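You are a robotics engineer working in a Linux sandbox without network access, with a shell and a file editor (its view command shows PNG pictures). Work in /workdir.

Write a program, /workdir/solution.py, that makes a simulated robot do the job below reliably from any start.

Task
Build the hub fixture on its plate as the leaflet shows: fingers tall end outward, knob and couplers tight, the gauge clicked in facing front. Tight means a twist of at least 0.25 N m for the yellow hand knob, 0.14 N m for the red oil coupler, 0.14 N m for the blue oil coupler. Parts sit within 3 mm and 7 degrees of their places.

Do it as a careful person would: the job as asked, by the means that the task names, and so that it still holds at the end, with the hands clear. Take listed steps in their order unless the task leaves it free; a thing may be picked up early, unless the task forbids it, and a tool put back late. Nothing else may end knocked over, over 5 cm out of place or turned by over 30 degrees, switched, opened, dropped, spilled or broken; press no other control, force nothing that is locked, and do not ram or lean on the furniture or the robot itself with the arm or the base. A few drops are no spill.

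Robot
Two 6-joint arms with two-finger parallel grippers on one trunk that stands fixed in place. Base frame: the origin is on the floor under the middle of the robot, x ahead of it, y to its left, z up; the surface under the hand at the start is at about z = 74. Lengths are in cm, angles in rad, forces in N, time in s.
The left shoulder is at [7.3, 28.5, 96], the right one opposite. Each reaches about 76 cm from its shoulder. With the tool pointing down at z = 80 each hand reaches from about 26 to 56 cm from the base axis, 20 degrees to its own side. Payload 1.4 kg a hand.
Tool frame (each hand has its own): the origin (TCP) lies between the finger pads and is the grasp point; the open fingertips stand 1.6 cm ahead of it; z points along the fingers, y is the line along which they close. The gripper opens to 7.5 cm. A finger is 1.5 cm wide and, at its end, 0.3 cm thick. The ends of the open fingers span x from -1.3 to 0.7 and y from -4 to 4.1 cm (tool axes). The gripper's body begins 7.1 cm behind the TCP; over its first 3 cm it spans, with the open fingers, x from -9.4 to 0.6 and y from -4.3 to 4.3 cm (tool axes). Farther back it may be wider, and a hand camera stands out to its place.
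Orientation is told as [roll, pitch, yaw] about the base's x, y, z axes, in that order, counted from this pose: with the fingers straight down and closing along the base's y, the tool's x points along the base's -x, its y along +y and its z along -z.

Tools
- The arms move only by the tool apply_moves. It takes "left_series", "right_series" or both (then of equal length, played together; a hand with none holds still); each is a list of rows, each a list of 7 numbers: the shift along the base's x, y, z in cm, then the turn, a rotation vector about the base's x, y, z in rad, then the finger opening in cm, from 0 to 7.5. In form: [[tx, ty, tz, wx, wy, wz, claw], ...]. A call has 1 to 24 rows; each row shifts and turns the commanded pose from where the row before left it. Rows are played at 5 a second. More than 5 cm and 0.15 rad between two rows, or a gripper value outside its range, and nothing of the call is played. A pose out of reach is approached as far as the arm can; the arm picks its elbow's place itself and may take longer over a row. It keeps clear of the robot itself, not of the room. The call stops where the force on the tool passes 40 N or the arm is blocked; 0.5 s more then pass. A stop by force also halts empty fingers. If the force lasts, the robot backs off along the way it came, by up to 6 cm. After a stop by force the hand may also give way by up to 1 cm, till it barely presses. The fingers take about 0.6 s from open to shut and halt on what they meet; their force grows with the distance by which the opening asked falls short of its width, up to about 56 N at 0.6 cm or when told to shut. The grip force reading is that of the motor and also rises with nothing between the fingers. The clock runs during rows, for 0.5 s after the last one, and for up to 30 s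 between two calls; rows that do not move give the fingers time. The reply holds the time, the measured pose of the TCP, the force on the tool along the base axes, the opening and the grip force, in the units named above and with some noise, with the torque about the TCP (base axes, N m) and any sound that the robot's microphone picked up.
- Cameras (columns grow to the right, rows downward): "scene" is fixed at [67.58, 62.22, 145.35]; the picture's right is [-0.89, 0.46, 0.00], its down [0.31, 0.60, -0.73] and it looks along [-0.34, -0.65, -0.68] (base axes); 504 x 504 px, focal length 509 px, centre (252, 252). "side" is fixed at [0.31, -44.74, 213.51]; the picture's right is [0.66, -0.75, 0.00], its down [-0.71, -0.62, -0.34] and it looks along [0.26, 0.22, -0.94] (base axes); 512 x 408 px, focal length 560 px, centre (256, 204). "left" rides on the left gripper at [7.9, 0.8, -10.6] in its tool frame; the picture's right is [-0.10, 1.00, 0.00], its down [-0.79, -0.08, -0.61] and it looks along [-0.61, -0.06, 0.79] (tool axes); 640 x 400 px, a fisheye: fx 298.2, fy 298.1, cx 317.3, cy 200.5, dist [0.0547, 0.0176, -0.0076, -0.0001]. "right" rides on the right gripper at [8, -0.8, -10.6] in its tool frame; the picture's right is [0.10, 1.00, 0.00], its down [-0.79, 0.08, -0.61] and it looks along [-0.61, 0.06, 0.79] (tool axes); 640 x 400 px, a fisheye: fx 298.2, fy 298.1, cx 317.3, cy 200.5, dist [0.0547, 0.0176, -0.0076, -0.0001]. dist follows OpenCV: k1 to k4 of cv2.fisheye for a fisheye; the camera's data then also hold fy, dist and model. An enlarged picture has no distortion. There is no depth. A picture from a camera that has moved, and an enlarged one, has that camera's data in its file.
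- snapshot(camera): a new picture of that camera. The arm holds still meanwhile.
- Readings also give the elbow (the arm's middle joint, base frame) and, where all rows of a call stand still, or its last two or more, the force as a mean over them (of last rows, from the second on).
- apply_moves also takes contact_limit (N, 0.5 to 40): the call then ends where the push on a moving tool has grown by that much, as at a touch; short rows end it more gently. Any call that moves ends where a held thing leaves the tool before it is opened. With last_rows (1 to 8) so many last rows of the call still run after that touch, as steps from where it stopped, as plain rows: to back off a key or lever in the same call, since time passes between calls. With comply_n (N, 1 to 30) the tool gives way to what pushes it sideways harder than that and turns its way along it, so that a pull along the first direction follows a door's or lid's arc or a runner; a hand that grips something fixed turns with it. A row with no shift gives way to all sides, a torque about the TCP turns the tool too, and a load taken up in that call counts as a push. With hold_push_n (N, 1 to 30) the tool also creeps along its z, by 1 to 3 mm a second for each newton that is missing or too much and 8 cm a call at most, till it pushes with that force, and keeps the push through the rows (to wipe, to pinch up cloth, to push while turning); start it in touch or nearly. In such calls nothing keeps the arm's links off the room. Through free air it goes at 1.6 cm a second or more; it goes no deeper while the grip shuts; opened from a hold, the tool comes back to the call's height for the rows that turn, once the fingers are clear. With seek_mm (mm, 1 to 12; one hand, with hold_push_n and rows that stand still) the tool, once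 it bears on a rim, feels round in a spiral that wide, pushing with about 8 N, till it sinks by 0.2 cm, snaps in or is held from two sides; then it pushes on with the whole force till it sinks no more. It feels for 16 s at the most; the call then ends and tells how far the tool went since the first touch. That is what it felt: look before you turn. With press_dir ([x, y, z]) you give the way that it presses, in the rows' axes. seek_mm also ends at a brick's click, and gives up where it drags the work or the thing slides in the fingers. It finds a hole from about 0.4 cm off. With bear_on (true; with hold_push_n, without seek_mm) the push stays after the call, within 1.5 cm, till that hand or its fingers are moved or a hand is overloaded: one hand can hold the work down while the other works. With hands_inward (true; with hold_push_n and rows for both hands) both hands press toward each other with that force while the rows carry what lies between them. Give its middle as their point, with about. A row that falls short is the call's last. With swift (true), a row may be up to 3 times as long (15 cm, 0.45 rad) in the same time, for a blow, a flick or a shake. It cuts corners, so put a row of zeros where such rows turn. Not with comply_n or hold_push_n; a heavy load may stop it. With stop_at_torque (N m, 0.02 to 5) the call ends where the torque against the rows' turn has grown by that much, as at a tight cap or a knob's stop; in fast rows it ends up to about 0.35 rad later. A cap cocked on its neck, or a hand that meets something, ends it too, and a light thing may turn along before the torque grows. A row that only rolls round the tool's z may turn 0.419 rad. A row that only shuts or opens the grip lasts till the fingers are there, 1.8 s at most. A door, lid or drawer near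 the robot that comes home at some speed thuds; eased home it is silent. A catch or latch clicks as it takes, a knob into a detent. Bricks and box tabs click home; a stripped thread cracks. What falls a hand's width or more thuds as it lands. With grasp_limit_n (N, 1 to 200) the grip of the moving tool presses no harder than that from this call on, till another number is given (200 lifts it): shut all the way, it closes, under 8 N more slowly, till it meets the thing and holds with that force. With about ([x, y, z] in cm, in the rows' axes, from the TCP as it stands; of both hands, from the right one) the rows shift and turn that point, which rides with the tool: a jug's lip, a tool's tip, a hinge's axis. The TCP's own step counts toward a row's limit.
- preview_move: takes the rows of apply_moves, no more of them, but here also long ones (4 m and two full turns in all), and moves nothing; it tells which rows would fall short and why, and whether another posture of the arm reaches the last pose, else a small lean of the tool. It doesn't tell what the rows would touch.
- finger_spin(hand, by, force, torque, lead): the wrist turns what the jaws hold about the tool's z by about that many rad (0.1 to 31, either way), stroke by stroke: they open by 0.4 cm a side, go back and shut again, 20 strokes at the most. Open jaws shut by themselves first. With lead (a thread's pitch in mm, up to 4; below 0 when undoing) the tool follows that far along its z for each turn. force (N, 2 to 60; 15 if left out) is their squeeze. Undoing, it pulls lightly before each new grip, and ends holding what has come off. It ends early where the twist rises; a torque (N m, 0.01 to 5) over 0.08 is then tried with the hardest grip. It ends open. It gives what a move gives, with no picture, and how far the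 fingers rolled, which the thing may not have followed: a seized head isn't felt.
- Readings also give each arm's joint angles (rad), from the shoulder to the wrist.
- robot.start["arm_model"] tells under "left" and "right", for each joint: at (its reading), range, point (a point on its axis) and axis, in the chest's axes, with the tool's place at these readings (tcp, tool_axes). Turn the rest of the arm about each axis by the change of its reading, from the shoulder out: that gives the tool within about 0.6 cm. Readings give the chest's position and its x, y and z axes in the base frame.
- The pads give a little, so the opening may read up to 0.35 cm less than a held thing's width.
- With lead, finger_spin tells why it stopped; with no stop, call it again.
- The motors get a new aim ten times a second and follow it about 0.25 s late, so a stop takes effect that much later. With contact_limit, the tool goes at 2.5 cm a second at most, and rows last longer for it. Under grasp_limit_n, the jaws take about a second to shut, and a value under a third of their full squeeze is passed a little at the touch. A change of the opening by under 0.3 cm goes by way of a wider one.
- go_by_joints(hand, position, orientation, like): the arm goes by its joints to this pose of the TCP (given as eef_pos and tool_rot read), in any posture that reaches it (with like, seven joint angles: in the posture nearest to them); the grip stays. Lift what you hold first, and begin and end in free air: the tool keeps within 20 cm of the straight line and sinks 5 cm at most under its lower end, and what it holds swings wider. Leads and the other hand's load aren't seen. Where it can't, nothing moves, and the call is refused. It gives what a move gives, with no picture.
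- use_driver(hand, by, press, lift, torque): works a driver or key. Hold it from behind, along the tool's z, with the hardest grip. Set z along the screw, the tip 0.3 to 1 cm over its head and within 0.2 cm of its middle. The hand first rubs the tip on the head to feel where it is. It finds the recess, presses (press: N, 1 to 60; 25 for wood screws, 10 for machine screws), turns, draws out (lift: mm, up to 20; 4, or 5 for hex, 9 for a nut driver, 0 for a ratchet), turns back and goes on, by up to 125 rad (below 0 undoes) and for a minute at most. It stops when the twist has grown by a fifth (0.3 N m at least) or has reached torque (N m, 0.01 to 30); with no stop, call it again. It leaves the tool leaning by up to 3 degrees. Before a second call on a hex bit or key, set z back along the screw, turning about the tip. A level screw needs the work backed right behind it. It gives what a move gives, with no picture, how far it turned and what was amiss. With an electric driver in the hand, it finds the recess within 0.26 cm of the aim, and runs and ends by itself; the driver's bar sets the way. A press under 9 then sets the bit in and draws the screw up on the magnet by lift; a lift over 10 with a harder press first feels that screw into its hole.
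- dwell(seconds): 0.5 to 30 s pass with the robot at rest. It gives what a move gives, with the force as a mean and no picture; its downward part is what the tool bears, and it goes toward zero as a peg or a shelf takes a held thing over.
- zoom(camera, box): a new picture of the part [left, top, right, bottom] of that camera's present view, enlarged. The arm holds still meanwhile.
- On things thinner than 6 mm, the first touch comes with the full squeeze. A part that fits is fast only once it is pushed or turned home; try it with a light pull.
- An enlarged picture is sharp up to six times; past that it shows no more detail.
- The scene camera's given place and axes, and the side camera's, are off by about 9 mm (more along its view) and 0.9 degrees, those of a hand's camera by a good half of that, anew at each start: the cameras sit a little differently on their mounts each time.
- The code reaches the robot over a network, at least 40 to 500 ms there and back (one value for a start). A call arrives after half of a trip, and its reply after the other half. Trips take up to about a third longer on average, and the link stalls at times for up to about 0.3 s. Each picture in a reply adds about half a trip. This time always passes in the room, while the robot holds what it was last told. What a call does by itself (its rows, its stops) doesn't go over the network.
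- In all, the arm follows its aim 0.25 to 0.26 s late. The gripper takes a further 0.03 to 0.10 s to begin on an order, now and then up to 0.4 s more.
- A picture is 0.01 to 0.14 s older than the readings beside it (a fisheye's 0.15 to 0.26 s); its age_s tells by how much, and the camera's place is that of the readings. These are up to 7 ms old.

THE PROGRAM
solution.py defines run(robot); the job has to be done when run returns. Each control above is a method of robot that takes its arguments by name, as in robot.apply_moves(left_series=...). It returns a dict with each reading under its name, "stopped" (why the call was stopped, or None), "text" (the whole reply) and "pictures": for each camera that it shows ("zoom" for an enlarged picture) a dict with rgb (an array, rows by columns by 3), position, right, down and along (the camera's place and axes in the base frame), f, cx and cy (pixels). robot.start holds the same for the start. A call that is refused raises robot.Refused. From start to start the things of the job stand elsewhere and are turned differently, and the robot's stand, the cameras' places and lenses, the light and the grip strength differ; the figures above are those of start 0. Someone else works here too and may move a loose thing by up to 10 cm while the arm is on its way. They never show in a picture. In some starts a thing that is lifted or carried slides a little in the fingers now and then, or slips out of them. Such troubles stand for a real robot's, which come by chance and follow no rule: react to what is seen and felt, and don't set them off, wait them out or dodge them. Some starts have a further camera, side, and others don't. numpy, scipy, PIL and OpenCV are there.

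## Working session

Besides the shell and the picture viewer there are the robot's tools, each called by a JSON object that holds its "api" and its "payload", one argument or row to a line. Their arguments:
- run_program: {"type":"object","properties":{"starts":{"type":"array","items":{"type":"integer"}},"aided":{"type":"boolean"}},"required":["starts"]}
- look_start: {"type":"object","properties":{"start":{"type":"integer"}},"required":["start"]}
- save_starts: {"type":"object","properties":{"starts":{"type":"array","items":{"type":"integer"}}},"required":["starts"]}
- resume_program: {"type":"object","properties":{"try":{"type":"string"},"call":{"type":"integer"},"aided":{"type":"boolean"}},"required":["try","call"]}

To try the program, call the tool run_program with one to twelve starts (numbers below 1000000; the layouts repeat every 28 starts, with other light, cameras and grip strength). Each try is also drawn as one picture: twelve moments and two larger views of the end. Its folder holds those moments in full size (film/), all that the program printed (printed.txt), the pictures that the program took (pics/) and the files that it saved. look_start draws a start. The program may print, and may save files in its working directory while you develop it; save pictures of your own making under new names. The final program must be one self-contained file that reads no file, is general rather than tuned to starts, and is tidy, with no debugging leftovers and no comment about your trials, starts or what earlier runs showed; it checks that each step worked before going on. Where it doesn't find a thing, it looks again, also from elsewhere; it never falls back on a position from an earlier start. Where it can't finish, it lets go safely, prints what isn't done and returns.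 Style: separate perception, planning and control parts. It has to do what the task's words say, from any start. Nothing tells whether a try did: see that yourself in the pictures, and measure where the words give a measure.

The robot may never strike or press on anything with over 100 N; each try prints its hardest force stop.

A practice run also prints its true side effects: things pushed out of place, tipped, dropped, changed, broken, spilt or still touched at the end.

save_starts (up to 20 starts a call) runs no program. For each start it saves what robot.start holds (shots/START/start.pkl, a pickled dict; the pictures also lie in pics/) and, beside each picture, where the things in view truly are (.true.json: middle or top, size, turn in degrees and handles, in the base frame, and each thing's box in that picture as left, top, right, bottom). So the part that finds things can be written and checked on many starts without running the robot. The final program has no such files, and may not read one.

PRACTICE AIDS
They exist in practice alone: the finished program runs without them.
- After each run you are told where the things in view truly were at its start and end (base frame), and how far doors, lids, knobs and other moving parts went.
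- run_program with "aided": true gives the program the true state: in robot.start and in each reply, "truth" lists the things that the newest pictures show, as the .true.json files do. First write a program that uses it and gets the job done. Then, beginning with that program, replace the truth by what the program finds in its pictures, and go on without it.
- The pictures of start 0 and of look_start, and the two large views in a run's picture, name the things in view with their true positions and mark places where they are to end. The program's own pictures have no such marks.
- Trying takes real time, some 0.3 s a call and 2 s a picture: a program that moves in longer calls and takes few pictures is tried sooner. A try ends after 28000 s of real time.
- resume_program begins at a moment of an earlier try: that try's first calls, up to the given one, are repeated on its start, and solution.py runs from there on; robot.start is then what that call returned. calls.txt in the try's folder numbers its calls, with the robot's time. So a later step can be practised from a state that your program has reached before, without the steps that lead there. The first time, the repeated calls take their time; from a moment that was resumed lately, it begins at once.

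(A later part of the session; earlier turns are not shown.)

```bash
cd /workdir; cat src/m_screwing.py src/n_run.py
```

```text
class Wrench:
    """Turns a part in the hand about its upright axis, stroke by stroke."""

    STEP = 7.5 * DEG

    def __init__(self, scene, load):
        self.load, self.arm, self.tool = load, load.arm, load.tool_for(load.seat)
        self.opening, self.needed = min(OPEN, load.width + 1.7), TIGHT[load.kind]
        self.height, self.angle, self.idle = load.height, 0.0, [0.06]
        back, forth = (self._reach(scene, sign) for sign in (1, -1))
        steps = min(20, back + forth)
        steps -= steps % 6 if load.kind.period and steps >= 6 else 0
        self.last = -self.STEP * round(steps * forth / max(1, back + forth))
        self.first = self.last + self.STEP * steps
        log("span", self.first / DEG, self.last / DEG)  #D

    def _joints(self, angle, height):
        return self.arm.linkage.joints(shifted(turned(self.tool, about_z(angle), self.load.seat[:3, 3]), height * UP))

    def _reach(self, scene, sign):
        """For how many steps the open hand can swing this way."""
        for steps, height in itertools.product(range(1, 21), (self.height, -0.2)):
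            joints = self._joints(sign * steps * self.STEP, height)
            if joint_margin(joints) < 0.06 or posture_room(scene, self.arm.linkage, joints, self.opening,
                                                           skip=[self.load.part], enough=0.1) < 0:
                return steps - 1
        return 20

    def swing(self, angle, push=0.0, free=False, **options):
        angles = np.linspace(self.angle, angle, 1 + max(1, round(abs(angle - self.angle) / self.STEP)))[1:]
        try:
            self.arm.follow([self._joints(each, self.height - push) for each in angles], free=free, **options)
        finally:
            self.angle = yaw_of(self.arm.tool @ inverse(self.tool))

    def catch(self):
        """Start the thread and try it with a light pull; gives whether it holds."""
        self.swing(min(self.first, self.last + 75 * DEG), 0.6)
        self.swing(self.last, 0.7)
        self.height = min(self.height, self.load.height)
        self.swing(self.last, -1.4)
        risen = self.load.height - self.height
        log("catch", self.height, risen, self.arm.reply[self.arm.side + "_ft_force"])  #D
        self.swing(self.last if risen < 0.65 else 0.0, 0 if risen < 0.65 else -1.4)
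        return risen < 0.65

    def regrip(self):
        self.arm.lift = 0.0
        self.arm.grip(self.opening)
        self.swing(self.first, free=True)
        self.arm.grip(0)
        if not self.load.gripped:
            raise Trouble(f"the pads do not find the {self.load.kind.name}")

    @property
    def twist(self):
        """The torque that the part bears, less what the joints' friction adds to the reading."""
        return self.arm.torque - np.median(self.idle)

    def stroke(self):
        """Turn as far as the hand can; gives whether the part has begun to resist."""
        start, resists = self.angle, False
        try:
            self.swing(self.last, 0.3, stop_at_torque=self.needed + 0.1)
            resists = self.twist > self.needed
            self.idle += [] if resists else [self.arm.torque]
        except Stopped:
            resists = True
        self.height = max(0.0, self.height - PITCH * (start - self.angle) / FULL)
        log("stroke", self.angle / DEG, self.height, self.load.offset, self.arm.torque, self.arm.gap)  #D
        return resists

    def tighten(self):
        """Go on in small steps until the twist is well over what is needed or the pads slip; gives the twist."""
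        twists = []
        if self.angle < self.last + 20 * DEG:
            self.regrip()
        for aim in np.arange(self.angle - 4 * DEG, self.last, -4 * DEG)[:10]:
            self.swing(aim)
            twists.append(self.twist)
            if len(twists) > 1 and min(twists[-2:]) > 1.4 * self.needed + 0.08:
                break
            if len(twists) > 3 and max(twists[-2:]) < 0.6 * self.needed:
                break
        log("tighten", np.array(twists), np.median(self.idle))  #D
        return max(map(min, twists, twists[1:]), default=0.0)

    def run_home(self):
        """Screw the part down and tighten it; gives the twist that it has borne."""
        for _ in range(math.ceil(FULL * (self.height / PITCH + 4) / max(self.first - self.last, self.STEP))):
            self.regrip()
            twist = self.tighten() if self.stroke() else 0.0
            if twist > 1.25 * self.needed + 0.04:
                return twist
        raise Trouble(f"the {self.load.kind.name} does not come tight")


class Fitter(Handler):
    """Putting parts into their seats and seeing that they sit."""

    def sight_fixture(self, view, point):
        """The small motion that takes the fixture, near a point, to where this picture shows it."""
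        frame, spread = pose(point), np.array([0.2, 0.2, 0.15, 0.004, 0.004, 0.005])
        shape, others = self.scene.assembly(frame)
        fit = fit_shape(view, shape, frame, spread, reaches_for(view, point, 0.6), others)
        if fit.support < 0.55:
            guess = slide_shape(view, shape, frame, 1.0, others, level=False)[0]
            second = fit_shape(view, shape, guess, 2 * spread, reaches_for(view, point, 0.3), others, prior=frame)
            log("  base again", fit.support, second.support)  #D
            fit = second if second.support > fit.support + 0.04 else fit
        note(view, "base", [(shape, fit.frame)], fit.support, fit.count, others=others)  #D
        log("base", fit.support, fit.count, twist_of(inverse(frame) @ fit.frame))  #D
        return fit.frame @ inverse(frame) if fit.support > 0.4 else np.eye(4)

    def sight_hang(self, view):
        """See how the load sits in the hand over its seat, and that it still hangs well enough to go in."""
        self.sight_load(view)
        if lean_of(inverse(self.load.goal) @ self.load.frame) > 13 * DEG:
            raise Trouble(f"the {self.load.kind.name} has swung in the hand")

    def line_up(self, hold):
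        """Bring the load over its seat, and see from there how it is held and where the seat is."""
        load, rim = self.load, RIMS[self.load.kind][0]
        self.bring(hold.frame, rim + 1.3)
        view = load.arm.look(carry(hold.frame, (0, 0, rim + 1.0)), max(13, 3.5 * load.kind.radius))
        load.goal = pose(hold.site.frame[:3, 3], hold.frame[:3, :3])
        self.sight_hang(view)
        load.seat = self.sight_fixture(view, carry(load.goal, (0, 0, rim))) @ load.goal

    def sight_touch(self, rim):
        """Look again while the load rests on a rim, where both are equally far from the camera."""
        load, point = self.load, carry(self.load.goal, (0, 0, rim))
        view = load.arm.look(point + 0.8 * UP, max(11, 3.5 * load.kind.radius))
        seat, others = self.sight_fixture(view, point) @ load.goal, self.scene.screens(view, point, [load.part])
        fit = fit_resting(view, load.kind, load.frame, seat[2, 3] + rim, others)
        note(view, "touch", [(load.kind.shape, fit.frame)], fit.support, fit.count, others=others)  #D
        log("  touch", fit.support, fit.count, "off", (fit.frame - seat)[:2, 3], twist_of(inverse(seat) @ fit.frame)[3:] / DEG, "read", load.offset, "held moves", (fit.frame - load.frame)[:3, 3], "seat moves", (seat - load.seat)[:3, 3])  #D
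        load.seat = seat
        if fit.support > 0.6 and fit.count > 12:
            load.held = inverse(load.arm.tool) @ fit.frame
        elif fit.count > 40 and load.kind is not BODY:
            self.sight_hang(view)

    def stir(self, aim, radius, spin, push):
        """Rub the load round over a pose, pushing it straight down on whatever it rests on with so many newtons."""
        load, arm, shares = self.load, self.load.arm, np.linspace(0, 1, 17)[1:]
        tools = [load.tool_for(aim @ upright(size * radius * math.cos(angle), size * radius * math.sin(angle), 0,
                                             size * spin * math.sin(1.5 * angle)), load.height)
                 for size, angle in zip(np.minimum(1, 1.3 * np.sin(math.pi * shares)), 2 * FULL * shares)]
        tools += [load.tool_for(aim, load.height - deeper) for deeper in (0.25, 0.5)]
        arm.lift = load.kind.weight - push
        try:
            arm.follow([arm.linkage.joints(tool) for tool in tools], free=False)
        finally:
            arm.lift = load.kind.weight
        log("  stir", push, radius, load.offset, twist_of(inverse(aim) @ load.frame)[3:] / DEG, arm.reply[arm.side + "_ft_force"])  #D

    def enter(self, rim, attempts, depth=0.42):
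        """Come down on a rim this high above the seat, farther out with each attempt; gives whether the load passes."""
        load, arm, bias = self.load, self.load.arm, np.zeros(3)
        if load.height > rim + 2:
            arm.glide(load.tool_for(load.seat, rim + 0.7), step=0.8, free=False)
        for attempt in attempts:
            angle, radius = 2.4 * attempt, 0.06 * math.sqrt(max(0, attempt - 1))
            aim = shifted(load.seat, (radius * math.cos(angle), radius * math.sin(angle), 0))
            arm.descend(load.tool_for(shifted(aim, bias)), rim + 1.0, rim + 0.25, free=False)
            hover = (load.frame - aim)[:3, 3]  #D
            arm.glide(load.tool_for(shifted(aim, bias), rim - 0.8), step=0.4, free=False)
            log("  dab", rim, "hover", hover, "end", (load.frame - aim)[:3, 3], "bias", bias[:2], twist_of(inverse(aim) @ load.frame)[3:] / DEG, arm.reply[arm.side + "_ft_force"])  #D
            if load.height > rim + 0.6:
                return False
            bias -= 0.5 * (load.frame - aim)[:3, 3] * (1, 1, 0)
            if load.height > rim - depth:
                self.stir(aim, 0.3 + 0.1 * (attempt % 4), 2.5 * DEG * (load.kind.period > 1), 1.8)
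            if load.height < rim - depth:
                return True
            if load.kind not in TIGHT:
                self.sight_touch(rim)
        return False

    def bottom_out(self):
        """Push the load down lightly, wiggling it if it sticks; gives whether it has reached the seat."""
        load = self.load
        load.arm.glide(load.tool_for(load.seat, -0.7), step=0.4, free=False)
        for push in (2, 3.5, 5):
            if load.height > 0.3 and np.linalg.norm(load.offset[:2]) < 0.65:
                self.stir(load.seat, 0.3, 1.5 * DEG, push)
        log("after", twist_of(inverse(load.seat) @ load.frame), load.arm.reply[load.arm.side + "_ft_force"])  #D
        return load.height < 0.45

    def click_in(self):
        """Press the load home until it is heard to latch, and try it with a light pull."""
        load, arm = self.load, self.load.arm
        for push in (6, 8.5, 11, 14):
            with contextlib.suppress(Stopped):
                self.stir(load.seat, 0.0 if arm.sounds else 0.15, 0.0, push)
            if arm.sounds:
                break
        home = load.height
        for arm.lift in (0.0, load.kind.weight + 4):
            arm.glide(load.tool_for(load.seat), free=False)
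        log("click", push, arm.sounds, home, load.height, arm.reply[arm.side + "_ft_force"])  #D
        arm.lift = load.kind.weight
        return load.height < home + 0.03 * push + 0.5

    def insert(self, hold):
        """Lower the load into its seat and let go of it."""
        load = self.load
        for round_ in range(3):
            self.line_up(hold)
            load.arm.sounds = 0
            if (all(self.enter(rim, range(4 * round_, 4 * round_ + 4)) for rim in RIMS[load.kind])
                    and self.bottom_out() and (load.kind is not GAUGE or self.click_in())):
                return self.release(hold.opening, hold.site.rise)
            load.arm.rise(self.clearance(load))
        raise Trouble(f"the {load.kind.name} does not go in")

    def screw_in(self, hold):
        """Start the load on its thread, screw it down and tighten it."""
        load, arm = self.load, self.load.arm
        for round_ in range(4):
            self.line_up(hold)
            for attempt in range(3 * round_, 3 * round_ + 3):
                self.enter(RIMS[load.kind][0], [attempt], 0.26)
                arm.glide(load.tool_for(load.seat), step=0.4, free=False)
                wrench = Wrench(self.scene, load)
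                if wrench.catch():
                    self.load = None
                    load.part.move(hold.site.frame)
                    print(f"{load.kind.name} tightened to {wrench.run_home():.2f} N m")
                    arm.grip(wrench.opening)
                    return arm.rise(hold.site.rise)
            arm.rise(self.clearance(load))
        raise Trouble(f"the thread of the {load.kind.name} does not catch")

    def seen_at(self, arm, part):
        """How a part that should be in its seat appears from where the arm stands: how surely, and its offset."""
        kind, others = part.kind, self.scene.outlines([part, self.scene.fixed["stand"]])
        view = arm.look(part.middle, max(12, 3 * kind.radius))
        seat = self.sight_fixture(view, part.middle) @ part.frame
        spin = 0.3 if kind is KNOB else 0.02
        fit = fit_shape(view, kind.shape, seat, level_stiffness(seat, 0.04, 0.3, 0.02, spin),
                        reaches_for(view, part.middle, 0.6), others)
        shown = min(1.0, shown_share(view, kind, seat, others) / 0.75) * (fit.count > 20)
        if fit.support < 0.62 and shown > 0.7 and not self.scene.spitted(seat):
            cocked = fit_cocked(view, kind, seat, others)
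            log("  cocked", fit.support, cocked.support, twist_of(inverse(seat) @ cocked.frame))  #D
            fit = cocked if cocked.support > fit.support + 0.1 else fit
        note(view, "seated", [(kind.shape, fit.frame)], fit.support, fit.count, float(shown), others=others)  #D
        log("seated", kind.name, fit.support, fit.count, twist_of(inverse(seat) @ fit.frame), float(shown))  #D
        return shown * fit.support, inverse(seat) @ fit.frame

    def check(self, arm, part):
        """Make sure that a part sits in its seat, from other sides too if in doubt; else it is loose or lost again."""
        scene, kind, best = self.scene, part.kind, (0.0, None)
        fast, top = kind in FASTENED, carry(part.frame, (0, 0, kind.height))
        part.fitted = False
        for swing in (None, 30 * DEG, -45 * DEG, 90 * DEG):
            if swing is not None:
                joints = plan_view(scene, arm.linkage, top, 20, 55 * DEG, swing,
                                   skip=[part] + [scene.fixed["plate"]] * bool(scene.spitted(part.frame)))
                if joints is None:
                    continue
                self.travel(arm, joints)
            surety, offset = self.seen_at(arm, part)
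            if surety > 0.55 and np.linalg.norm(offset[:3, 3]) < 0.23 + 0.15 * fast and lean_of(offset) < 4 * DEG:
                part.fitted = True
                return
            best = max(best, (surety, offset), key=lambda entry: entry[0])
        if fast:
            part.fitted = True
            return print(f"the {kind.name} holds, but the pictures do not show it fully home")
        if best[0] > 0.55:
            part.move(part.frame @ best[1])
        else:
            self.forget(part)
        raise Trouble(f"the {kind.name} does not sit in its place")

    def abandon(self):
        """Give up the load; one that was lost right over its seat may well have slid into it."""
        load, part = self.load, self.load.part
        seats = [seat for seat in self.scene.open_seats(load.kind) if np.linalg.norm((seat - load.frame)[:2, 3]) < 1.5]
        super().abandon()
        if seats and load.kind not in FASTENED:
            load.arm.rise(self.clearance(load))
            part.move(seats[0])
            self.scene.parts.append(part)
            with contextlib.suppress(Trouble):
                self.check(load.arm, part)

    def review(self, kind):
        """Check all fitted parts of a kind once more, from above."""
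        self.go_above(self.busy, carry(self.scene.plate, (0, 0, STUD_HEIGHT / 2)), self.scene.parts)
        for part in [part for part in self.scene.parts if part.kind is kind]:
            self.check(self.busy, part)


class Builder(Fitter):
    """Goes through the leaflet's steps in their order."""

    def __init__(self, robot):
        super().__init__(robot)
        self.vetted = {}

    def plan(self, kind):
        """The next move: one for a part of this kind, unless a later part must first be put within reach."""
        scene = self.scene
        for part in scene.parts:
            if (not part.fitted and part.kind is not kind and len(part.failed) + len(part.blocked) < 3
                    and np.linalg.norm(part.middle - self.vetted.get(part, 0)) > 1.5):
                move = plan_rescue(self.arms, scene, part)
                if move.take:
                    return move
                self.vetted[part] = part.middle
        astray = [part for part in scene.loose(kind) if np.linalg.norm((part.frame - scene.plate)[:2, 3]) < 8]
        for bold, seat in itertools.product((False, True), scene.open_seats(kind)):
            move = plan_move(self.arms, astray or scene.loose(kind), Site(scene, kind, seat, seat=True, bold=bold), bold)
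            if move.take:
                return move
        for part in scene.loose(kind):
            self.forget(part)
        raise Hopeless(f"no way is found to bring a {kind.name} to its place")

    def carry_out(self, move):
        """Take a part and leave it on the table or in its seat."""
        arm, part, leave = move.take.arm, move.take.site.part, move.leave
        log("== plan", part.kind.name, move.cost, arm.side, move.take.opening, "tilt", math.acos(min(1, -(move.leave.frame @ move.leave.grip.tool)[2, 2])) / DEG, move.take.grip.cost, "up", (move.leave.frame - move.leave.site.frame)[2, 3], "roll", lean_of(move.leave.frame) / DEG, "direct" if move.leave.site.seat else "relay", part.frame[:3, 3], lean_of(part.frame) / DEG)  #D
        if not self.take(move.take):
            return
        if np.linalg.norm((self.load.grip.tool - leave.grip.tool)[:3], axis=0).max() > 0.3:
            leave.site.skip.append(part)
            leave = leave.site.hold(arm, self.load.grip) or leave
            log("  new leave", leave.cost, leave is move.leave)  #D
        if not leave.site.seat:
            return self.set_down(leave)
        (self.screw_in if part.kind in TIGHT else self.insert)(leave)
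        part.move(leave.site.frame)
        self.check(arm, part)

    def advance(self, kind):
        """Make one move toward fitting the parts of this kind."""
        if not self.scene.loose(kind):
            self.search()
            if not self.scene.loose(kind):
                raise Hopeless(f"no {kind.name} is to be found")
        move = self.plan(kind)
        try:
            self.carry_out(move)
        except Trouble:
            move.take.site.part.failed.append(move.take.grip.tool)
            raise
        if kind is FINGER and not self.scene.open_seats(kind):
            self.review(kind)

    def step(self, kind):
        """Fit all parts of a kind, getting over troubles as long as there is hope."""
        troubled, hope = False, 3
        for _ in range(18 + 4 * COUNTS[kind]):
            try:
                if troubled:
                    self.recover()
                troubled = False
                if not self.scene.open_seats(kind) or not hope:
                    break
                checkpoint(self)  #D
                self.advance(kind)
            except Trouble as trouble:
                print(f"{kind.name}: {trouble}")
                log("!!", trouble)  #D
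                troubled, hope = True, hope - isinstance(trouble, Hopeless)
        if self.scene.open_seats(kind):
            raise Trouble(f"giving up on the {kind.name}")

    def build(self):
        self.survey()
        for kind in SEATS:
            self.step(kind)

    def withdraw(self):
        """Leave nothing in the hands and take both arms away from the work."""
        if self.load:
            self.last_seen = None
            self.recover()
        for arm in sorted(self.arms, key=lambda arm: arm is not self.busy):
            self.park(arm)

    def undone(self):
        if "plate" not in self.scene.fixed:
            return [kind.name for kind in SEATS]
        return [f"{len(self.scene.open_seats(kind))} x {kind.name}" for kind in SEATS if self.scene.open_seats(kind)]


def run(robot):
    Spy.robot, robot = robot, Spy()  #D
    builder = Builder(robot)
    for stage in (builder.build, builder.withdraw):
        try:
            stage()
        except (Trouble, robot.Refused) as trouble:
            print(trouble)
    undone = builder.undone()
    print("not done: " + ", ".join(undone) if undone else "the fixture is built")
```

```bash
cd /workdir; cat src/h_grasps.py; cat dev/hooks.py
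```

```text
# =============================================================================
# Planning: how to hold a part on its way
# =============================================================================

PAD = np.array([(0.5, 0, 1.8), (0.1, 0, 1.8), (-1.3, 0, 0.84), (-3.05, 0, -1.13), (0.55, 0, -1.13)])
TILTS = np.array([-38, -34, -28, -20, -10, 0, 8, 16, 24, 29, 32, 35, 38, 42, 46, 50, 55, 61]) * DEG
HOVER = 5.5
SHORT_END = (0, 0.72, 2.5)
EARLY = 0.4

Grip = collections.namedtuple("Grip", "tool across cost")
Hold = collections.namedtuple("Hold", "arm grip site frame opening cost")
Move = collections.namedtuple("Move", "cost take leave")
NO_MOVE = Move(np.inf, None, None)


def by_cost(entry):
    return entry.cost


def pad_on(point, yaw, tilt):
    """The tool pose at which the lower end of the pads has the height of the point and lies around it."""
    frame = tool_pose((0, 0, 0), 0, tilt)
    x, _, z = carry(frame, PAD).T
    level = z.min() + 0.6
    crossings = [x[a] + (x[b] - x[a]) * (level - z[a]) / (z[b] - z[a])
                 for a, b in zip(range(5), (1, 2, 3, 4, 0)) if (z[a] < level) != (z[b] < level)]
    return upright(*point, yaw) @ shifted(frame, (-np.mean(crossings), 0, -z.min()))


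def stands(frame):
    return frame[2, 2] > 0.9


def standing_grips(kind):
    """The ways to take a part that stands, as tool poses in the part's own frame."""
    step = {ROUND: FULL, FULL: 90 * DEG, math.pi: 15 * DEG}.get(kind.period, kind.period)
    for index, yaw in enumerate(np.arange(0, kind.period or 1, step)):
        across = index % 2 if kind.period == FULL else 0
        for (x, z, cost), tilt in itertools.product([SHORT_END] if kind is FINGER and across else kind.purchases, TILTS):
            yield Grip(pad_on((x, 0, z), yaw, tilt), across, cost)


def fallen_grips(kind, frame):
    """The ways to take a part that lies or leans in this pose, each judged by how much of its sides the pads cover."""
    ground = carry(frame, kind.shape.corners)[:, 2].min()
    for across, sign in itertools.product((0, 1) if kind.period == FULL else (0,), (1, -1)):
        way, face = sign * frame[:3, :3] @ CLOSINGS[across], carry(frame, kind.face(across))
        yaw, middle = math.atan2(-way[0], way[1]), face.mean(axis=0)
        depth = max(-1.0, ground + 0.17 - middle[2])
        for shift, tilt in itertools.product(np.arange(-5, 6) * 0.35, TILTS) if abs(way[2]) < 0.75 else ():
            tool = upright(*middle, yaw) @ pose(rotation=about_x(math.asin(way[2]))) @ pad_on((shift, 0, depth), 0, tilt)
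            spots = carry(inverse(tool), face)
            inside = (np.cross(np.roll(PAD, 1, axis=0) - PAD, spots[:, None] - PAD)[..., 1] > 0).all(axis=1)
            covered = min(1.0, inside.sum() / min(len(face), 140))
            if covered > 0.33:
                yield Grip(inverse(frame) @ tool, across, 1.5 * (1 - covered))


def grips(kind, frame):
    return standing_grips(kind) if stands(frame) else fallen_grips(kind, frame)


def posture_cost(linkage, tool, least=0.04):
    """How ill a pose suits the arm; infinite if a joint comes nearer to its end than the least margin."""
    joints = linkage.joints(tool)
    margin = joint_margin(joints)
    if margin < least:
        return np.inf
    return 4 * max(0, 0.25 - margin) + 3 * max(0, 1.0 - joints[2]) + 0.15 * abs(joints[5]) + 0.3 * abs(joints[4] - 1.57)


class Site:
    """A place where a part is taken or left, with the poses that will do there and what each costs.

    A finger may be taken a little askew. Light parts may be let go early, to slide the last bit into their seats.
    A bold hand may seem to brush its neighbours, and may tip a slim part sideways as it takes it.
    """

    def __init__(self, scene, kind, frame, part=None, seat=False, bold=False):
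        self.scene, self.kind, self.frame, self.part, self.seat = scene, kind, frame, part, seat
        self.leeway = (0.15 if seat else 0.3) if bold else 0.03
        self.rise, self.care = (max(4, RIMS[kind][0] + 2.5), 1.0) if seat else (max(HOVER, scene.spitted(frame)), 0.3)
        self.skip = [part] + [other for other in scene.loose(kind)
                              if not part and np.linalg.norm((other.frame - frame)[:3, 3]) < 2]
        self.screwed = seat and kind in TIGHT
        spins = np.arange(0, FULL, 15 * DEG if self.screwed else kind.period or 15 * DEG) if abs(frame[2, 2]) > 0.9 else [0]
        self.variants = [(frame @ upright(0, 0, 0, spin), 0.0) for spin in spins]
        if kind.flips and not stands(frame):
            self.variants.append((frame @ pose(2 * kind.middle, about_y(math.pi)), 0.0))
        if seat and not self.screwed and kind not in (BODY, GAUGE):
            self.variants += [(shifted(variant, EARLY * UP), 0.7) for variant, _ in self.variants]
        if kind is FINGER and seat:
            self.variants += [(frame @ pose(max(EARLY, 0.045 * abs(roll)) * UP, about_x(roll * DEG)), 0.6 + 0.25 * abs(roll))
                              for roll in (-3, 3, -6, 6, -9, 9, -12, 12, -15, 15)]
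        elif kind is FINGER and part and stands(frame):
            self.variants = [(frame @ pose(0.01 * abs(roll) * UP, about_z(yaw * DEG) @ about_x(roll * DEG)),
                              0.07 * abs(yaw) + 0.2 * abs(roll))
                             for yaw, roll in itertools.product((0, -10, 10, -20, 20), (0, -6, 6))]
        if bold and part and stands(frame) and kind.widths[0] < 2:
            self.variants += [(variant @ turned(pose(0.01 * abs(roll) * UP), about_x(roll * DEG), 0.75 * kind.height * UP),
                               cost + 0.1 * abs(roll)) for variant, cost in self.variants if cost < 1
                              for roll in (-12, 12, -22, 22)]

    def way(self, tool):
        """The hand's way off the site for each cm of height: out from under the stand as far as the pads' plane allows."""
        out = np.array([np.clip(STAND_EDGE + self.kind.radius + 4 - self.frame[0, 3], 0, 6) / self.rise, 0, 0])
        return UP + (out - (out @ tool[:3, 1]) * tool[:3, 1]) * (1, 1, 0)

    def hold(self, arm, grip, limit=np.inf):
        """The best way for this arm to stand here with this grip, if there is one that costs less than the limit."""
        ranked, best, width = [], None, self.kind.widths[grip.across]
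        points, wanted = hand_skin(round(width + 0.5))
        for frame, cost in self.variants:
            tool = frame @ grip.tool
            tilt = math.acos(min(1.0, -tool[2, 2]))
            cost += grip.cost + self.care * (0.8 * tilt + 3 * max(0, tilt - 0.6))
            cost += self.part.distrust(grip, tool) if self.part and cost < limit else 0
            if (tilt < (0.8 if self.screwed else 1.16) and cost < limit
                    and (points @ tool[2, :3] - wanted).min() + tool[2, 3] > TABLE_Z - 0.1):
                ranked.append((cost + posture_cost(arm.linkage, tool), frame, tool))
        for cost, frame, tool in sorted(ranked, key=lambda entry: entry[0]):
            if cost >= limit:
                break
            cost += 0.3 * posture_cost(arm.linkage, shifted(tool, self.rise * self.way(tool)), 0.0)
            cost += self.turning_cost(arm.linkage, tool, width) if self.screwed else 0
            for spare in (1.8, 1.1, 0.6) if self.part else (0.7,):
                opening = min(OPEN, width + spare)
                room = self.room(arm.linkage, tool, opening) if cost < limit else -1
                if room > -self.leeway and not self.part:
                    room = posture_room(self.scene, arm.linkage, arm.linkage.joints(tool), width, skip=self.skip,
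                                        enough=room)
                total = cost + 4 * (0.25 - room) + bool(self.part) * 0.7 * (1.8 - spare)
                if room > -self.leeway and total < limit:
                    best, limit = Hold(arm, grip, self, frame, opening, total), total
                if room >= 0.25:
                    break
        return best

    def turning_cost(self, linkage, tool, width):
        """How ill it suits the arm to swing to and fro about the part's axis."""
        cost = 0
        for angle in (-30 * DEG, 30 * DEG):
            swung = turned(tool, about_z(angle), self.frame[:3, 3])
            cost += 0.4 * posture_cost(linkage, swung)
            if cost < np.inf and posture_room(self.scene, linkage, linkage.joints(swung), width + 1.7,
                                              skip=self.skip, enough=0.1) < 0:
                return np.inf
        return cost

    def holds(self, arms):
        """The good holds here, the best first."""
        holds, limit = [], np.inf
        for grip, arm in itertools.product(sorted(grips(self.kind, self.frame), key=by_cost), arms):
            hold = self.hold(arm, grip, limit)
            if hold:
                holds.append(hold)
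                limit = min(limit, hold.cost + (3.5 if stands(self.frame) else 6))
        return sorted(holds, key=by_cost)

    def room(self, linkage, tool, opening):
        """The room that the hand has on its way down to this pose."""
        room, way = 0.25, self.way(tool)
        for height in (0, 1.2, 2.5, 4, 5.5, 8, 10, 12):
            if height <= self.rise and room > -self.leeway:
                room = posture_room(self.scene, linkage, linkage.joints(shifted(tool, height * way)), opening,
                                    skip=self.skip, enough=room)
        return room


def best_pair(holds, site, limit=np.inf):
    """The cheapest move that joins one of the holds with the same grip at another site."""
    best = NO_MOVE
    for hold in holds:
        other = site.hold(hold.arm, hold.grip, limit - hold.cost)
        if other:
            limit = hold.cost + other.cost
            best = Move(limit, hold, other) if hold.site.part else Move(limit, other, hold)
    return best


def free_spots(scene, part):
    """Places on the table, well away from everything, where the part could stand for a while."""
    grid = np.stack(np.meshgrid(np.arange(-20, 12, 2.0), np.arange(-56, 46, 2.0)), axis=-1).reshape(-1, 2)
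    spots = carry(scene.plate, np.c_[grid, np.full(len(grid), -PLATE_THICKNESS)])
    room = np.full(len(spots), 9.0)
    for thing in scene.things([part]):
        room = np.minimum(room, np.linalg.norm(np.maximum(0, np.maximum(thing.low - spots, spots - thing.high))[:, :2],
                                               axis=1))
    room -= part.kind.radius
    usable = (room > 1.3) & scene.on_table(spots, part.kind.radius + 2.5)
    return spots[usable], room[usable]


def handy_spots(scene, part, arms, near, count):
    """A few free spots, apart from each other and new to the part, that suit these arms and are not far from a point."""
    spots, room = free_spots(scene, part)
    unease = 0.6 * np.maximum(0, 4.5 - room) + 0.02 * np.linalg.norm(spots - near, axis=1)
    for landing in part.landings:
        unease += 0.8 * (np.linalg.norm((spots - landing)[:, :2], axis=1) < 7)
    for arm in arms:
        unease += 0.1 * np.abs(np.linalg.norm((spots - arm.linkage.shoulder)[:, :2], axis=1) - 40)
    for _ in range(min(count, len(spots))):
        spot = spots[unease.argmin()]
        unease[np.linalg.norm(spots - spot, axis=1) < 5] += 2
        yield spot


def plan_relay(takes, leaves, limit):
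    """A move to a spot on the table from which a standing part can go on well; its cost is that of both moves."""
    best, part = NO_MOVE, takes[0].site.part
    scene, kind = takes[0].site.scene, part.kind
    for first, second in itertools.product(*({hold.arm.side: hold.arm for hold in holds}.values()
                                             for holds in (takes, leaves))):
        fetch, bring = ([hold for hold in holds if hold.arm is arm][:5]
                        for holds, arm in ((takes, first), (leaves, second)))
        for spot in handy_spots(scene, part, (first, second), leaves[0].frame[:3, 3], 3):
            for yaw in np.arange(0, kind.period if kind.period > 1 else 0.1, 30 * DEG):
                frame = upright(*spot, yaw) @ kind.tipped(0, 0)
                down, up = (Site(scene, kind, frame, part=taken) for taken in (None, part))
                down.variants, up.variants = [[entry for entry in down.variants if not entry[1]]] * 2
                move = best_pair(fetch, down, limit - bring[0].cost)
                cost = move.cost + best_pair(bring, up, limit - move.cost).cost if move.take else np.inf
                if cost < limit:
                    best, limit = move._replace(cost=cost), cost
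    return best


def landings(scene, part, arm, across):
    """Sites on the table where a part, tipped about the pads' line, may be let go to settle, the most upright first.

    One that is to lie is turned so that the arm can tip it far the next time.
    """
    kind, sites = part.kind, []
    for spot in handy_spots(scene, part, [arm], part.middle, 2):
        heading = math.atan2(*(spot - arm.linkage.shoulder)[1::-1])
        for _, degrees, back, forth in (basin for basin in kind.basins if basin[0] == across):
            yaws = heading + (np.array([90, 270]) - 90 * across if degrees else np.arange(0, 360, 30)) * DEG
            for share in (0, -0.3, 0.3, -0.6, 0.6):
                off = share * (forth if share > 0 else -back)
                if back + 3 <= off <= forth - 3:
                    tipped = kind.tipped(across, degrees + off)
                    site = Site(scene, kind, pose(spot) @ tipped)
                    site.variants = [(upright(*spot, yaw) @ tipped, 2 * abs(share) + abs(degrees) / 20) for yaw in yaws]
                    site.skip.append(part)
                    sites.append(site)
    return sorted(sites, key=lambda site: site.variants[0][1])


def plan_righting(takes, limit):
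    """A move that leaves a fallen part on the table upright, or else handier than it is."""
    best, source = NO_MOVE, takes[0].site
    for (_, across), arm in {(hold.arm.side, hold.grip.across): hold.arm for hold in takes}.items():
        holds = [hold for hold in takes if hold.arm is arm and hold.grip.across == across]
        for site in landings(source.scene, source.part, arm, across):
            move = best_pair(holds, site, limit)
            best, limit = (move, move.cost) if move.take else (best, limit)
    return best


def plan_move(arms, parts, target, bold):
    """The best move of one of the parts to the target, or to the table first if that serves better."""
    sources = [Site(target.scene, part.kind, part.frame, part=part, bold=bold) for part in parts]
    leaves, best = target.holds(arms), NO_MOVE
    for source in sources:
        best = min(best, best_pair(leaves, source, best.cost) if stands(source.frame) else NO_MOVE, key=by_cost)
    for source in sorted(sources, key=lambda source: not stands(source.frame)) if leaves else ():
        if best.cost < leaves[0].cost + (1.5 if best.take and best.leave.site.seat else 2.5):
            break
        takes = source.holds(arms)
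        if takes and stands(source.frame):
            best = min(best, plan_relay(takes, leaves, best.cost - 0.8), key=by_cost)
        elif takes and not best.take:
            best = plan_righting(takes, np.inf)
            best = min(best, best_pair(takes, target, best.cost + leaves[0].cost - 1), key=by_cost)
    return best


def plan_rescue(arms, scene, part):
    """A move to a handier spot for a part that the grown fixture would hem in, or else no move."""
    def best_holds(scene, bold):
        return Site(scene, part.kind, part.frame, part=part, bold=bold).holds(arms)

    if (not stands(part.frame) or np.linalg.norm((part.frame - scene.plate)[:2, 3]) > 17
            or best_holds(scene.grown(part.kind), False)):
        return NO_MOVE
    takes = best_holds(scene, False) or best_holds(scene, True)
    leaves = Site(scene, part.kind, scene.open_seats(part.kind)[-1], seat=True).holds(arms)
    return plan_relay(takes, leaves, np.inf) if takes and leaves else NO_MOVE


import pickle,time,os
np.set_printoptions(precision=3,suppress=True,linewidth=200)
_notes=[0]
def note(view,tag,items,*info,others=()):
    im=cv2.resize(view.rgb[...,::-1],None,fx=1,fy=1);im=cv2.LUT(im,(255*(np.arange(256)/255)**0.8).astype(np.uint8))
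    for k,(shape,frame) in enumerate(items):
        if frame is None: continue
        _,px,_,_=seen_edges(view,shape,inverse(view.frame)@frame,others)
        for p in px: cv2.circle(im,(int(round(p[0]*16)),int(round(p[1]*16))),13,[(0,255,0),(0,0,255),(255,0,255),(0,255,255)][k%4],-1,cv2.LINE_AA,4)
    cv2.putText(im,f'{_notes[0]} c{Spy.calls} {tag} '+' '.join(f'{x:.2f}' if isinstance(x,float) else str(x) for x in info),(4,18),0,0.6,(0,255,255),2)
    os.makedirs('n',exist_ok=True);cv2.imwrite(f'n/{_notes[0]:03d}_{tag.replace(" ","_")}.jpg',im);raw=dict(jpg=cv2.imencode('.jpg',view.rgb,[cv2.IMWRITE_JPEG_QUALITY,96,cv2.IMWRITE_JPEG_SAMPLING_FACTOR,cv2.IMWRITE_JPEG_SAMPLING_FACTOR_444])[1],call=Spy.calls,frames=[f for _,f in items],side=view.linkage and view.linkage.mirror,errors=view.linkage and view.linkage.errors,**{k:getattr(view,k) for k in 'height width focal centre distortion given frame joints gap table_hues'.split()});pickle.dump(raw,open(f'n/{_notes[0]:03d}.pkl','wb'));_notes[0]+=1
def log(*a):
    with open('log.txt','a') as f: print(f'[{Spy.calls}]',*[f'{x:.2f}' if isinstance(x,float) else x for x in a],file=f)
class Spy:
    calls=0;robot=None
    def __getattr__(self,name):
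        if name.startswith('__'): raise AttributeError(name)
        f=getattr(Spy.robot,name)
        if not callable(f) or name=='Refused': return f
        def call(**k):
            r=f(**k);Spy.calls+=1
            if r.get('stopped'): log('  stopped:',name,r['stopped'])
            if r.get('heard'): log('  heard:',r['heard'])
            return r
        return call
_named={k:v for k,v in globals().items() if isinstance(v,(Shape,Kind))}
_named.update({k+'.shape':v.shape for k,v in list(_named.items()) if isinstance(v,Kind)})
_ids={id(v):k for k,v in _named.items()}
class _P(pickle.Pickler):
    def persistent_id(self,o):
        if isinstance(o,View): o.forget()
        if isinstance(o,Spy): return 'spy'
        if isinstance(o,type) and o.__name__ in globals() and globals()[o.__name__] is o: return 'class:'+o.__name__
        return _ids.get(id(o))
class _U(pickle.Unpickler):
    def persistent_load(self,k): return Spy() if k=='spy' else globals()[k[6:]] if k.startswith('class:') else _named[k]
def checkpoint(state,tag=''):
    with open(f'state_{Spy.calls}.pkl','wb') as f: _P(f).dump((Spy.calls,state))
    log('checkpoint',tag,'cpu',time.process_time(),'MB',__import__('resource').getrusage(0).ru_maxrss//1024,time.strftime('%H:%M:%S'))
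def restore(path):
    Spy.calls,state=_U(open(path,'rb')).load();return state
```

```bash
cd /workdir; cat runs/047_start127/log.txt | head -40; sed -n 1,45p runs/047_start127/calls.txt | cut -c1-260; cat runs/047_start127/printed.txt | head; cat src/c_linkage.py
```

```text
[8]   moving [-0.121  0.015  0.014]
[11]   moving [-0.138  0.023  0.044]
[14]   moving [-0.016 -0.034  0.092]
[17]   moving [0.003 0.064 0.053]
[21]   resume [-0.002  0.018 -0.044  0.065 -0.006 -0.002]
[22]   resume [ 0.005 -0.026  0.049  0.072  0.006  0.001]
[24]   moving [-0.008 -0.044  0.057]
[27]   moving [-0.037 -0.111  0.016]
[29]   resume [-0.289 -0.725  0.479  0.023  0.092 -1.269]
[30]   resume [-0.247 -0.616  0.399  0.013  0.066 -1.116]
[31]   resume [-0.199 -0.471  0.302 -0.     0.029 -0.886]
[32]   resume [-0.097 -0.218  0.143 -0.011 -0.016 -0.441]
1 3.5 s apply_moves
2 7.4 s apply_moves
3 7.6 s zoom
4 8.1 s snapshot
5 10.4 s apply_moves
6 10.8 s snapshot
7 14.4 s apply_moves
8 14.7 s snapshot
9 15.0 s snapshot
10 17.4 s apply_moves
11 17.6 s snapshot
12 17.9 s snapshot
13 21.6 s apply_moves
14 21.8 s snapshot
15 22.2 s snapshot
16 24.8 s apply_moves
17 24.9 s snapshot
18 25.3 s snapshot
19 27.9 s apply_moves
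20 28.1 s snapshot
21 31.7 s apply_moves
22 33.0 s apply_moves
23 33.9 s apply_moves
24 34.1 s snapshot
25 34.4 s snapshot
26 37.0 s apply_moves
27 37.3 s snapshot
28 37.6 s snapshot
29 40.0 s apply_moves
30 41.2 s apply_moves
31 42.5 s apply_moves
32 44.4 s apply_moves
33 46.3 s apply_moves
34 47.4 s apply_moves
the right arm does not get where it should
not done: 2 x dowel, 1 x body, 8 x finger, 2 x pin, 1 x spring, 1 x collet, 1 x cone, 1 x knob, 1 x red coupler, 1 x blue coupler, 1 x gauge
# =============================================================================
# The arm's linkage, and what its readings leave out
# =============================================================================

TOOL_DOWN = np.diag([-1.0, 1.0, -1.0])
UPPER_ARM, FOREARM, FOREARM_BEND = 26.4, math.hypot(24.5, 6), math.atan2(6, 24.5)
WRIST_LINK, WRIST_TO_TCP = 7.42, np.array([4.4, 0.0, 16.61])
JOINT_LOW = np.array([-2.0, -1.53, FOREARM_BEND + 0.25, -1.535, 0.04, -2.059])
JOINT_HIGH = np.array([2.2, 2.05, 2.9, 1.535, 3.10, 2.059])
JOINT_STIFFNESS = np.array([80.0, 80.0, 80.0, 10.0, 10.0, 10.0])
JOINT_MIDDLE = np.array([0.5, 0.4, 1.5, 1.0, 1.57, 0.0])

OFFSETS, GAINS, PLAY, FOOT, MOUNT = slice(0, 6), slice(6, 12), slice(12, 14), slice(14, 20), slice(20, 26)
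ERROR_SPREAD = np.r_[0.025, 0.015, 0.015, 0.06, 0.04, 0.05, [0.008] * 6, 0.003, 0.003,
                     0.3, 0.3, 0.8, 0.007, 0.012, 0.001, 0.5, 0.5, 0.7, [0.008] * 3]
UNEXPLAINED = np.array([0.05] * 3 + [0.002] * 3)


class Linkage:
    """Maps joint readings to the pose that the robot tells, and to the pose that the tool truly has."""

    def __init__(self, side, told_mount):
        self.mirror = 1.0 if side == "right" else -1.0
        self.shoulder = np.array([6.0, -30.0 * self.mirror, 96.0])
        self.told_mount = told_mount
        self.mount_information, self.mount_seen = np.zeros((6, 6)), np.zeros(6)
        self.adopt(np.zeros(len(ERROR_SPREAD)))

    def adopt(self, errors):
        self.errors = errors
        self.mount = self.told_mount @ twist(errors[MOUNT])
        self.foot = pose(self.shoulder) @ twist(errors[FOOT]) @ pose(-self.shoulder)
        self.unfoot = inverse(self.foot)

    def told_pose(self, joints):
        upper, fore, link = joints[1], joints[1] + joints[2] - FOREARM_BEND, joints[1:4].sum()
        out = 2 + UPPER_ARM * math.sin(upper) + FOREARM * math.sin(fore) + WRIST_LINK * math.sin(link)
        up = UPPER_ARM * math.cos(upper) + FOREARM * math.cos(fore) + WRIST_LINK * math.cos(link)
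        heading = about_z(self.mirror * joints[0])
        rotation = (heading @ about_y(link - math.pi) @ about_x(self.mirror * (math.pi / 2 - joints[4]))
                    @ about_z(-self.mirror * joints[5]) @ TOOL_DOWN)
        return pose(self.shoulder + heading @ (out, 0, up) + rotation @ WRIST_TO_TCP, rotation)

    def told_joints(self, tool):
        """The joints for a told pose; an arm that is too short comes out stretched."""
        x, y, z = tool[:3, 3] - tool[:3, :3] @ WRIST_TO_TCP - self.shoulder
        heading = math.atan2(y, x)
        wrist = about_z(-heading) @ tool[:3, :3] @ TOOL_DOWN
        pitch, roll = math.atan2(wrist[0, 2], wrist[2, 2]), math.asin(min(1, max(-1, -wrist[1, 2])))
        out, up = math.hypot(x, y) - 2 + WRIST_LINK * math.sin(pitch), z + WRIST_LINK * math.cos(pitch)
        fold = (out * out + up * up - UPPER_ARM ** 2 - FOREARM ** 2) / (2 * UPPER_ARM * FOREARM)
        fold = math.acos(min(1, max(-1, fold)))
        upper = math.atan2(out, up) - math.atan2(FOREARM * math.sin(fold), UPPER_ARM + FOREARM * math.cos(fold))
        elbow = fold + FOREARM_BEND
        return np.array([self.mirror * heading, upper, elbow, pitch + math.pi - upper - elbow,
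                         math.pi / 2 - self.mirror * roll, -self.mirror * math.atan2(wrist[1, 0], wrist[1, 1])])

    def limbs(self, joints):
        """Middles of balls of about 5 cm radius that hold the forearm and the wrist."""
        upper, fore, link = (np.array([math.sin(angle), 0, math.cos(angle)])
                             for angle in (joints[1], joints[1] + joints[2] - FOREARM_BEND, joints[1:4].sum()))
        balls = [UPPER_ARM * upper + share / 3 * FOREARM * fore for share in range(4)]
        balls += [balls[3] + WRIST_LINK * link + back * np.array([-link[2], 0, link[0]]) for back in (0, 5)]
        return self.shoulder + (np.array(balls) + (2, 0, 0)) @ about_z(self.mirror * joints[0]).T

    def give(self, joints, point, force):
        """How far the joint commands must lead for a point of the tool to exert a force (N)."""
        here = carry(self.told_pose(joints), point)
        levers = np.array([carry(self.told_pose(joints + step), point) - here for step in 1e-4 * np.eye(6)]) / 1e-2
        return levers @ force / JOINT_STIFFNESS

    def _slack(self, joints):
        """How far each joint truly stands from its reading; the wrist's play follows the hand's weight."""
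        pitch, roll = joints[1:4].sum() - math.pi, joints[4] - math.pi / 2
        loads = np.array([math.sin(pitch), math.sin(roll) * math.cos(pitch)])
        slack = self.errors[OFFSETS] + self.errors[GAINS] * (joints - JOINT_MIDDLE)
        slack[3:5] += self.errors[PLAY] * np.tanh(loads / 0.05)
        return slack

    def tool(self, joints):
        return self.foot @ self.told_pose(joints + self._slack(joints))

    def camera(self, joints):
        return self.tool(joints) @ self.mount

    def joints(self, tool):
        """The readings at which the tool truly has this pose."""
        true = self.told_joints(self.unfoot @ tool)
        return true - self._slack(true - self._slack(true - self.errors[OFFSETS]))


def joint_margin(joints):
    return min((joints - JOINT_LOW).min(), (JOINT_HIGH - joints).min())


class Sighting:
    """The plate's pose in a hand camera's frame, with the joint readings at that moment."""

    def __init__(self, linkage, joints, local, information):
        self.linkage, self.joints, self.local = linkage, joints, local
        doubt = np.linalg.inv(information + 1e-3 * np.eye(6)) + np.diag(UNEXPLAINED ** 2)
        self.weight = np.linalg.cholesky(np.linalg.inv(doubt)).T

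    def miss(self, plate):
        return self.weight @ twist_of(inverse(self.linkage.camera(self.joints) @ self.local) @ plate)


def calibrate(linkages, sightings, plate, rounds=3):
    """Adjust the linkages' errors and the plate's place until all sightings agree; gives the plate."""
    size, nudge = len(ERROR_SPREAD), 1e-5
    for _ in range(rounds):
        normal, pull = 1e-3 * np.eye(len(linkages) * size + 3), np.zeros(len(linkages) * size + 3)
        for index, linkage in enumerate(linkages):
            own, errors = np.arange(index * size, (index + 1) * size), linkage.errors
            normal[own, own] += ERROR_SPREAD ** -2
            pull[own] -= errors / ERROR_SPREAD ** 2
            normal[np.ix_(own[MOUNT], own[MOUNT])] += linkage.mount_information
            pull[own[MOUNT]] += linkage.mount_information @ (linkage.mount_seen - errors[MOUNT])
            seen = [sighting for sighting in sightings if sighting.linkage is linkage]
            if not seen:
                continue
            misses = np.array([sighting.miss(plate) for sighting in seen])
            columns = []
            for step in nudge * np.eye(size + 3):
                linkage.adopt(errors + step[:size])
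                moved = plate @ upright(step[-3], step[-2], 0, step[-1])
                columns.append((np.array([sighting.miss(moved) for sighting in seen]) - misses).ravel() / nudge)
            linkage.adopt(errors)
            squares = (misses ** 2).sum(axis=1)
            weights = np.repeat(1 / (1 + squares / max(12, 2 * np.median(squares))), 6)
            slopes, used = np.array(columns), np.r_[own, -3, -2, -1]
            normal[np.ix_(used, used)] += (slopes * weights) @ slopes.T
            pull[used] -= (slopes * weights) @ misses.ravel()
        step = np.linalg.solve(normal, pull)
        for index, linkage in enumerate(linkages):
            linkage.adopt(linkage.errors + step[index * size:(index + 1) * size])
        plate = plate @ upright(step[-3], step[-2], 0, step[-1])
    return plate
```

```bash
cd /workdir; cp solution.py w/solution_047.py; cat > solution.py <<'E'
def run(robot):
    print(robot.start["text"])
    for k,v in robot.start.items():
        if k not in ("text","pictures"): print(k,v)
E
```

```text
(no output)
```

{"api": "resume_program", "payload": {
  "try": "047_start127",
  "call": 29
}}

```text
start 127: the program ran to its end; ended at 39 s after 0 calls; force stops 0; side effects: none; picture: runs/048_start127/film.png
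truly, at the start (base frame, cm): steel dowel middle [44.4, -1.8, 75.4], turned 42.0 degrees; brass stop pin middle [35.0, -28.7, 75.8], turned 134.0 degrees; steel dowel middle [45.2, -42.8, 75.4], turned -15.0 degrees; brass stop pin middle [54.9, -36.5, 75.8], turned 1.0 degrees; grey fixture body middle [57.9, 11.7, 75.6], turned 135.0 degrees; rest finger middle [61.4, -41.9, 75.7], turned 35.0 degrees; rest finger middle [49.6, -35.4, 75.7], turned 1.0 degrees; rest finger middle [48.5, -49.4, 75.7], turned 10.0 degrees; rest finger middle [50.4, -41.9, 75.7], turned -28.0 degrees; rest finger middle [61.0, -37.3, 75.7], turned 34.0 degrees; rest finger middle [56.9, -45.7, 75.7], turned -7.0 degrees; rest finger middle [59.7, -50.8, 75.7], turned 11.0 degrees; rest finger middle [65.4, -53.6, 75.7], turned 17.0 degrees; red spring middle [34.8, -4.5, 75.1], turned -89.0 degrees; slotted collet middle [31.5, 3.7, 75.7], turned 126.0 degrees; black spreader cone middle [36.8, 15.6, 75.2], turned -22.0 degrees
truly, at the end (base frame, cm): steel dowel middle [44.4, -1.8, 75.4], turned 42.0 degrees; brass stop pin middle [35.0, -28.7, 75.8], turned 134.0 degrees; steel dowel middle [45.2, -42.8, 75.4], turned -15.0 degrees; brass stop pin middle [54.9, -36.5, 75.8], turned 1.0 degrees; grey fixture body middle [57.9, 11.7, 75.6], turned 135.0 degrees; rest finger middle [61.4, -41.9, 75.7], turned 35.0 degrees; rest finger middle [49.6, -35.4, 75.7], turned 1.0 degrees; rest finger middle [48.5, -49.4, 75.7], turned 10.0 degrees; rest finger middle [50.4, -41.9, 75.7], turned -28.0 degrees; rest finger middle [61.0, -37.3, 75.7], turned 34.0 degrees; rest finger middle [56.9, -45.7, 75.7], turned -7.0 degrees; rest finger middle [59.7, -50.8, 75.7], turned 11.0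 degrees; rest finger middle [65.4, -53.6, 75.7], turned 17.0 degrees; red spring middle [34.8, -4.5, 75.1], turned -89.0 degrees; slotted collet middle [31.5, 3.7, 75.7], turned 126.0 degrees; black spreader cone middle [36.8, 15.6, 75.2], turned -22.0 degrees
]
chest position: [-0.01, -0.0, 96.0]
chest axes: [[1.0, 0.0, 0.0], [0.0, 1.0, 0.0], [0.0, 0.0, 1.0]]
stopped None
t 39.3
left_eef_pos [25.26, 37.22, 108.57]
left_tool_rot [0.007, -0.293, 0.353]
left_ft_force [1.1, 0.3, 0.7]
left_wrist_torque [0.03, -0.01, 0.02]
left_finger_gap 7.51
left_finger_force 0.0
left_joint angles [-0.353, -0.257, 0.0, 1.604, 1.503, 1.578, 0.0]
left_elbow [1.51, 28.34, 121.23]
right_eef_pos [45.33, -26.73, 101.25]
right_tool_rot [0.093, 0.064, -1.319]
right_ft_force [3.1, 1.0, 0.2]
right_wrist_torque [-0.01, -0.23, -0.01]
right_finger_gap 7.47
right_finger_force 0.1
right_joint angles [-0.061, 0.476, 0.0, 1.119, 1.478, 1.482, 1.264]
right_elbow [20.1, -30.68, 119.34]
right hand out of reach, approached as far as the arm can row 6 (row 6: joint 4 at its end (1 is at the shoulder); short by 2.1 cm and 0.07 rad)
right joints allow a turn about the tool's z of [0.698, 0.0]
chest position [-0.01, -0.0, 96.0]
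chest axes [[1.0, 0.0, 0.0], [0.0, 1.0, 0.0], [0.0, 0.0, 1.0]]
arm_model {'left': {'at': [0.80407, 0.37647, 0.0, 1.26083, 1.49243, 1.57603, 0.80058], 'range': [[-2.58309, 3.01942], [-1.53589, 2.05949], [0.0, 0.0], [0.03491, 3.05433], [-1.53589, 1.53589], [0.03491, 3.10669], [-2.05949, 2.05949]], 'point': [[6.0, 30.0, -4.09], [7.39, 28.56, 0.0], [7.39, 28.56, 0.0], [14.12, 21.57, 24.55], [31.36, 3.67, 28.91], [34.16, 0.77, 21.56], [31.46, 3.6, 17.98]], 'axis': [[0.0, 0.0, -1.0], [0.7202, 0.6938, 0.0], [0.0, 0.0, 0.0], [0.7202, 0.6938, 0.0], [0.7202, 0.6938, 0.0], [0.6938, -0.7201, 0.0118], [-0.012, 0.0048, 0.9999]], 'slides': [False, False, False, False, False, False, False], 'tcp': [27.22, 3.55, 4.83], 'tool_axes': [[-0.9999, 0.0034, -0.0121], [0.0034, 1.0, -0.0048], [0.012, -0.0048, -0.9999]]}, 'right': {'at': [-0.7847, 0.08412, 0.0, 1.63607, 1.41511, 1.58441, -0.78383], 'range': [[-2.58309, 3.01942], [-1.53589, 2.05949], [0.0, 0.0], [0.03491, 3.05433], [-1.53589, 1.53589], [0.03491, 3.10669], [-2.05949, 2.05949]], 'point': [[6.0, -30.0, -4.09], [7.42, -31.41, 0.0], [7.42, -31.41, 0.0], [8.99, -32.98, 26.31], [26.76, -50.73, 28.59], [29.59, -53.55, 21.22], [26.78, -50.81, 17.66]], 'axis': [[0.0, 0.0, 1.0], [0.7066, 0.7076, 0.0], [0.0, 0.0, 0.0], [0.7066, 0.7076, 0.0], [0.7066, 0.7076, 0.0], [-0.7076, 0.7066, -0.0064], [-0.0051, -0.0142, -0.9999]], 'slides': [False, False, False, False, False, False, False], 'tcp': [22.31, -50.99, 4.59], 'tool_axes': [[-1.0, 0.0009, 0.0051], [0.0008, 0.9999, -0.0142], [-0.0051, -0.0142, -0.9999]]}}
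```

```bash
cd /workdir; cat > solution.py <<'E'
def run(robot):
    for k,v in robot.start.items():
        if k not in ("text","pictures","arm_model") and not k.startswith("left") and not k.startswith("chest"): print(k,v)
    r=robot.apply_moves(right_series=[[0,0,0,0,0,0,7.5]]*3)
    for k,v in r.items():
        if k not in ("text","pictures","arm_model") and not k.startswith("left") and not k.startswith("chest"): print(k,v)
E
```

```text
(no output)
```

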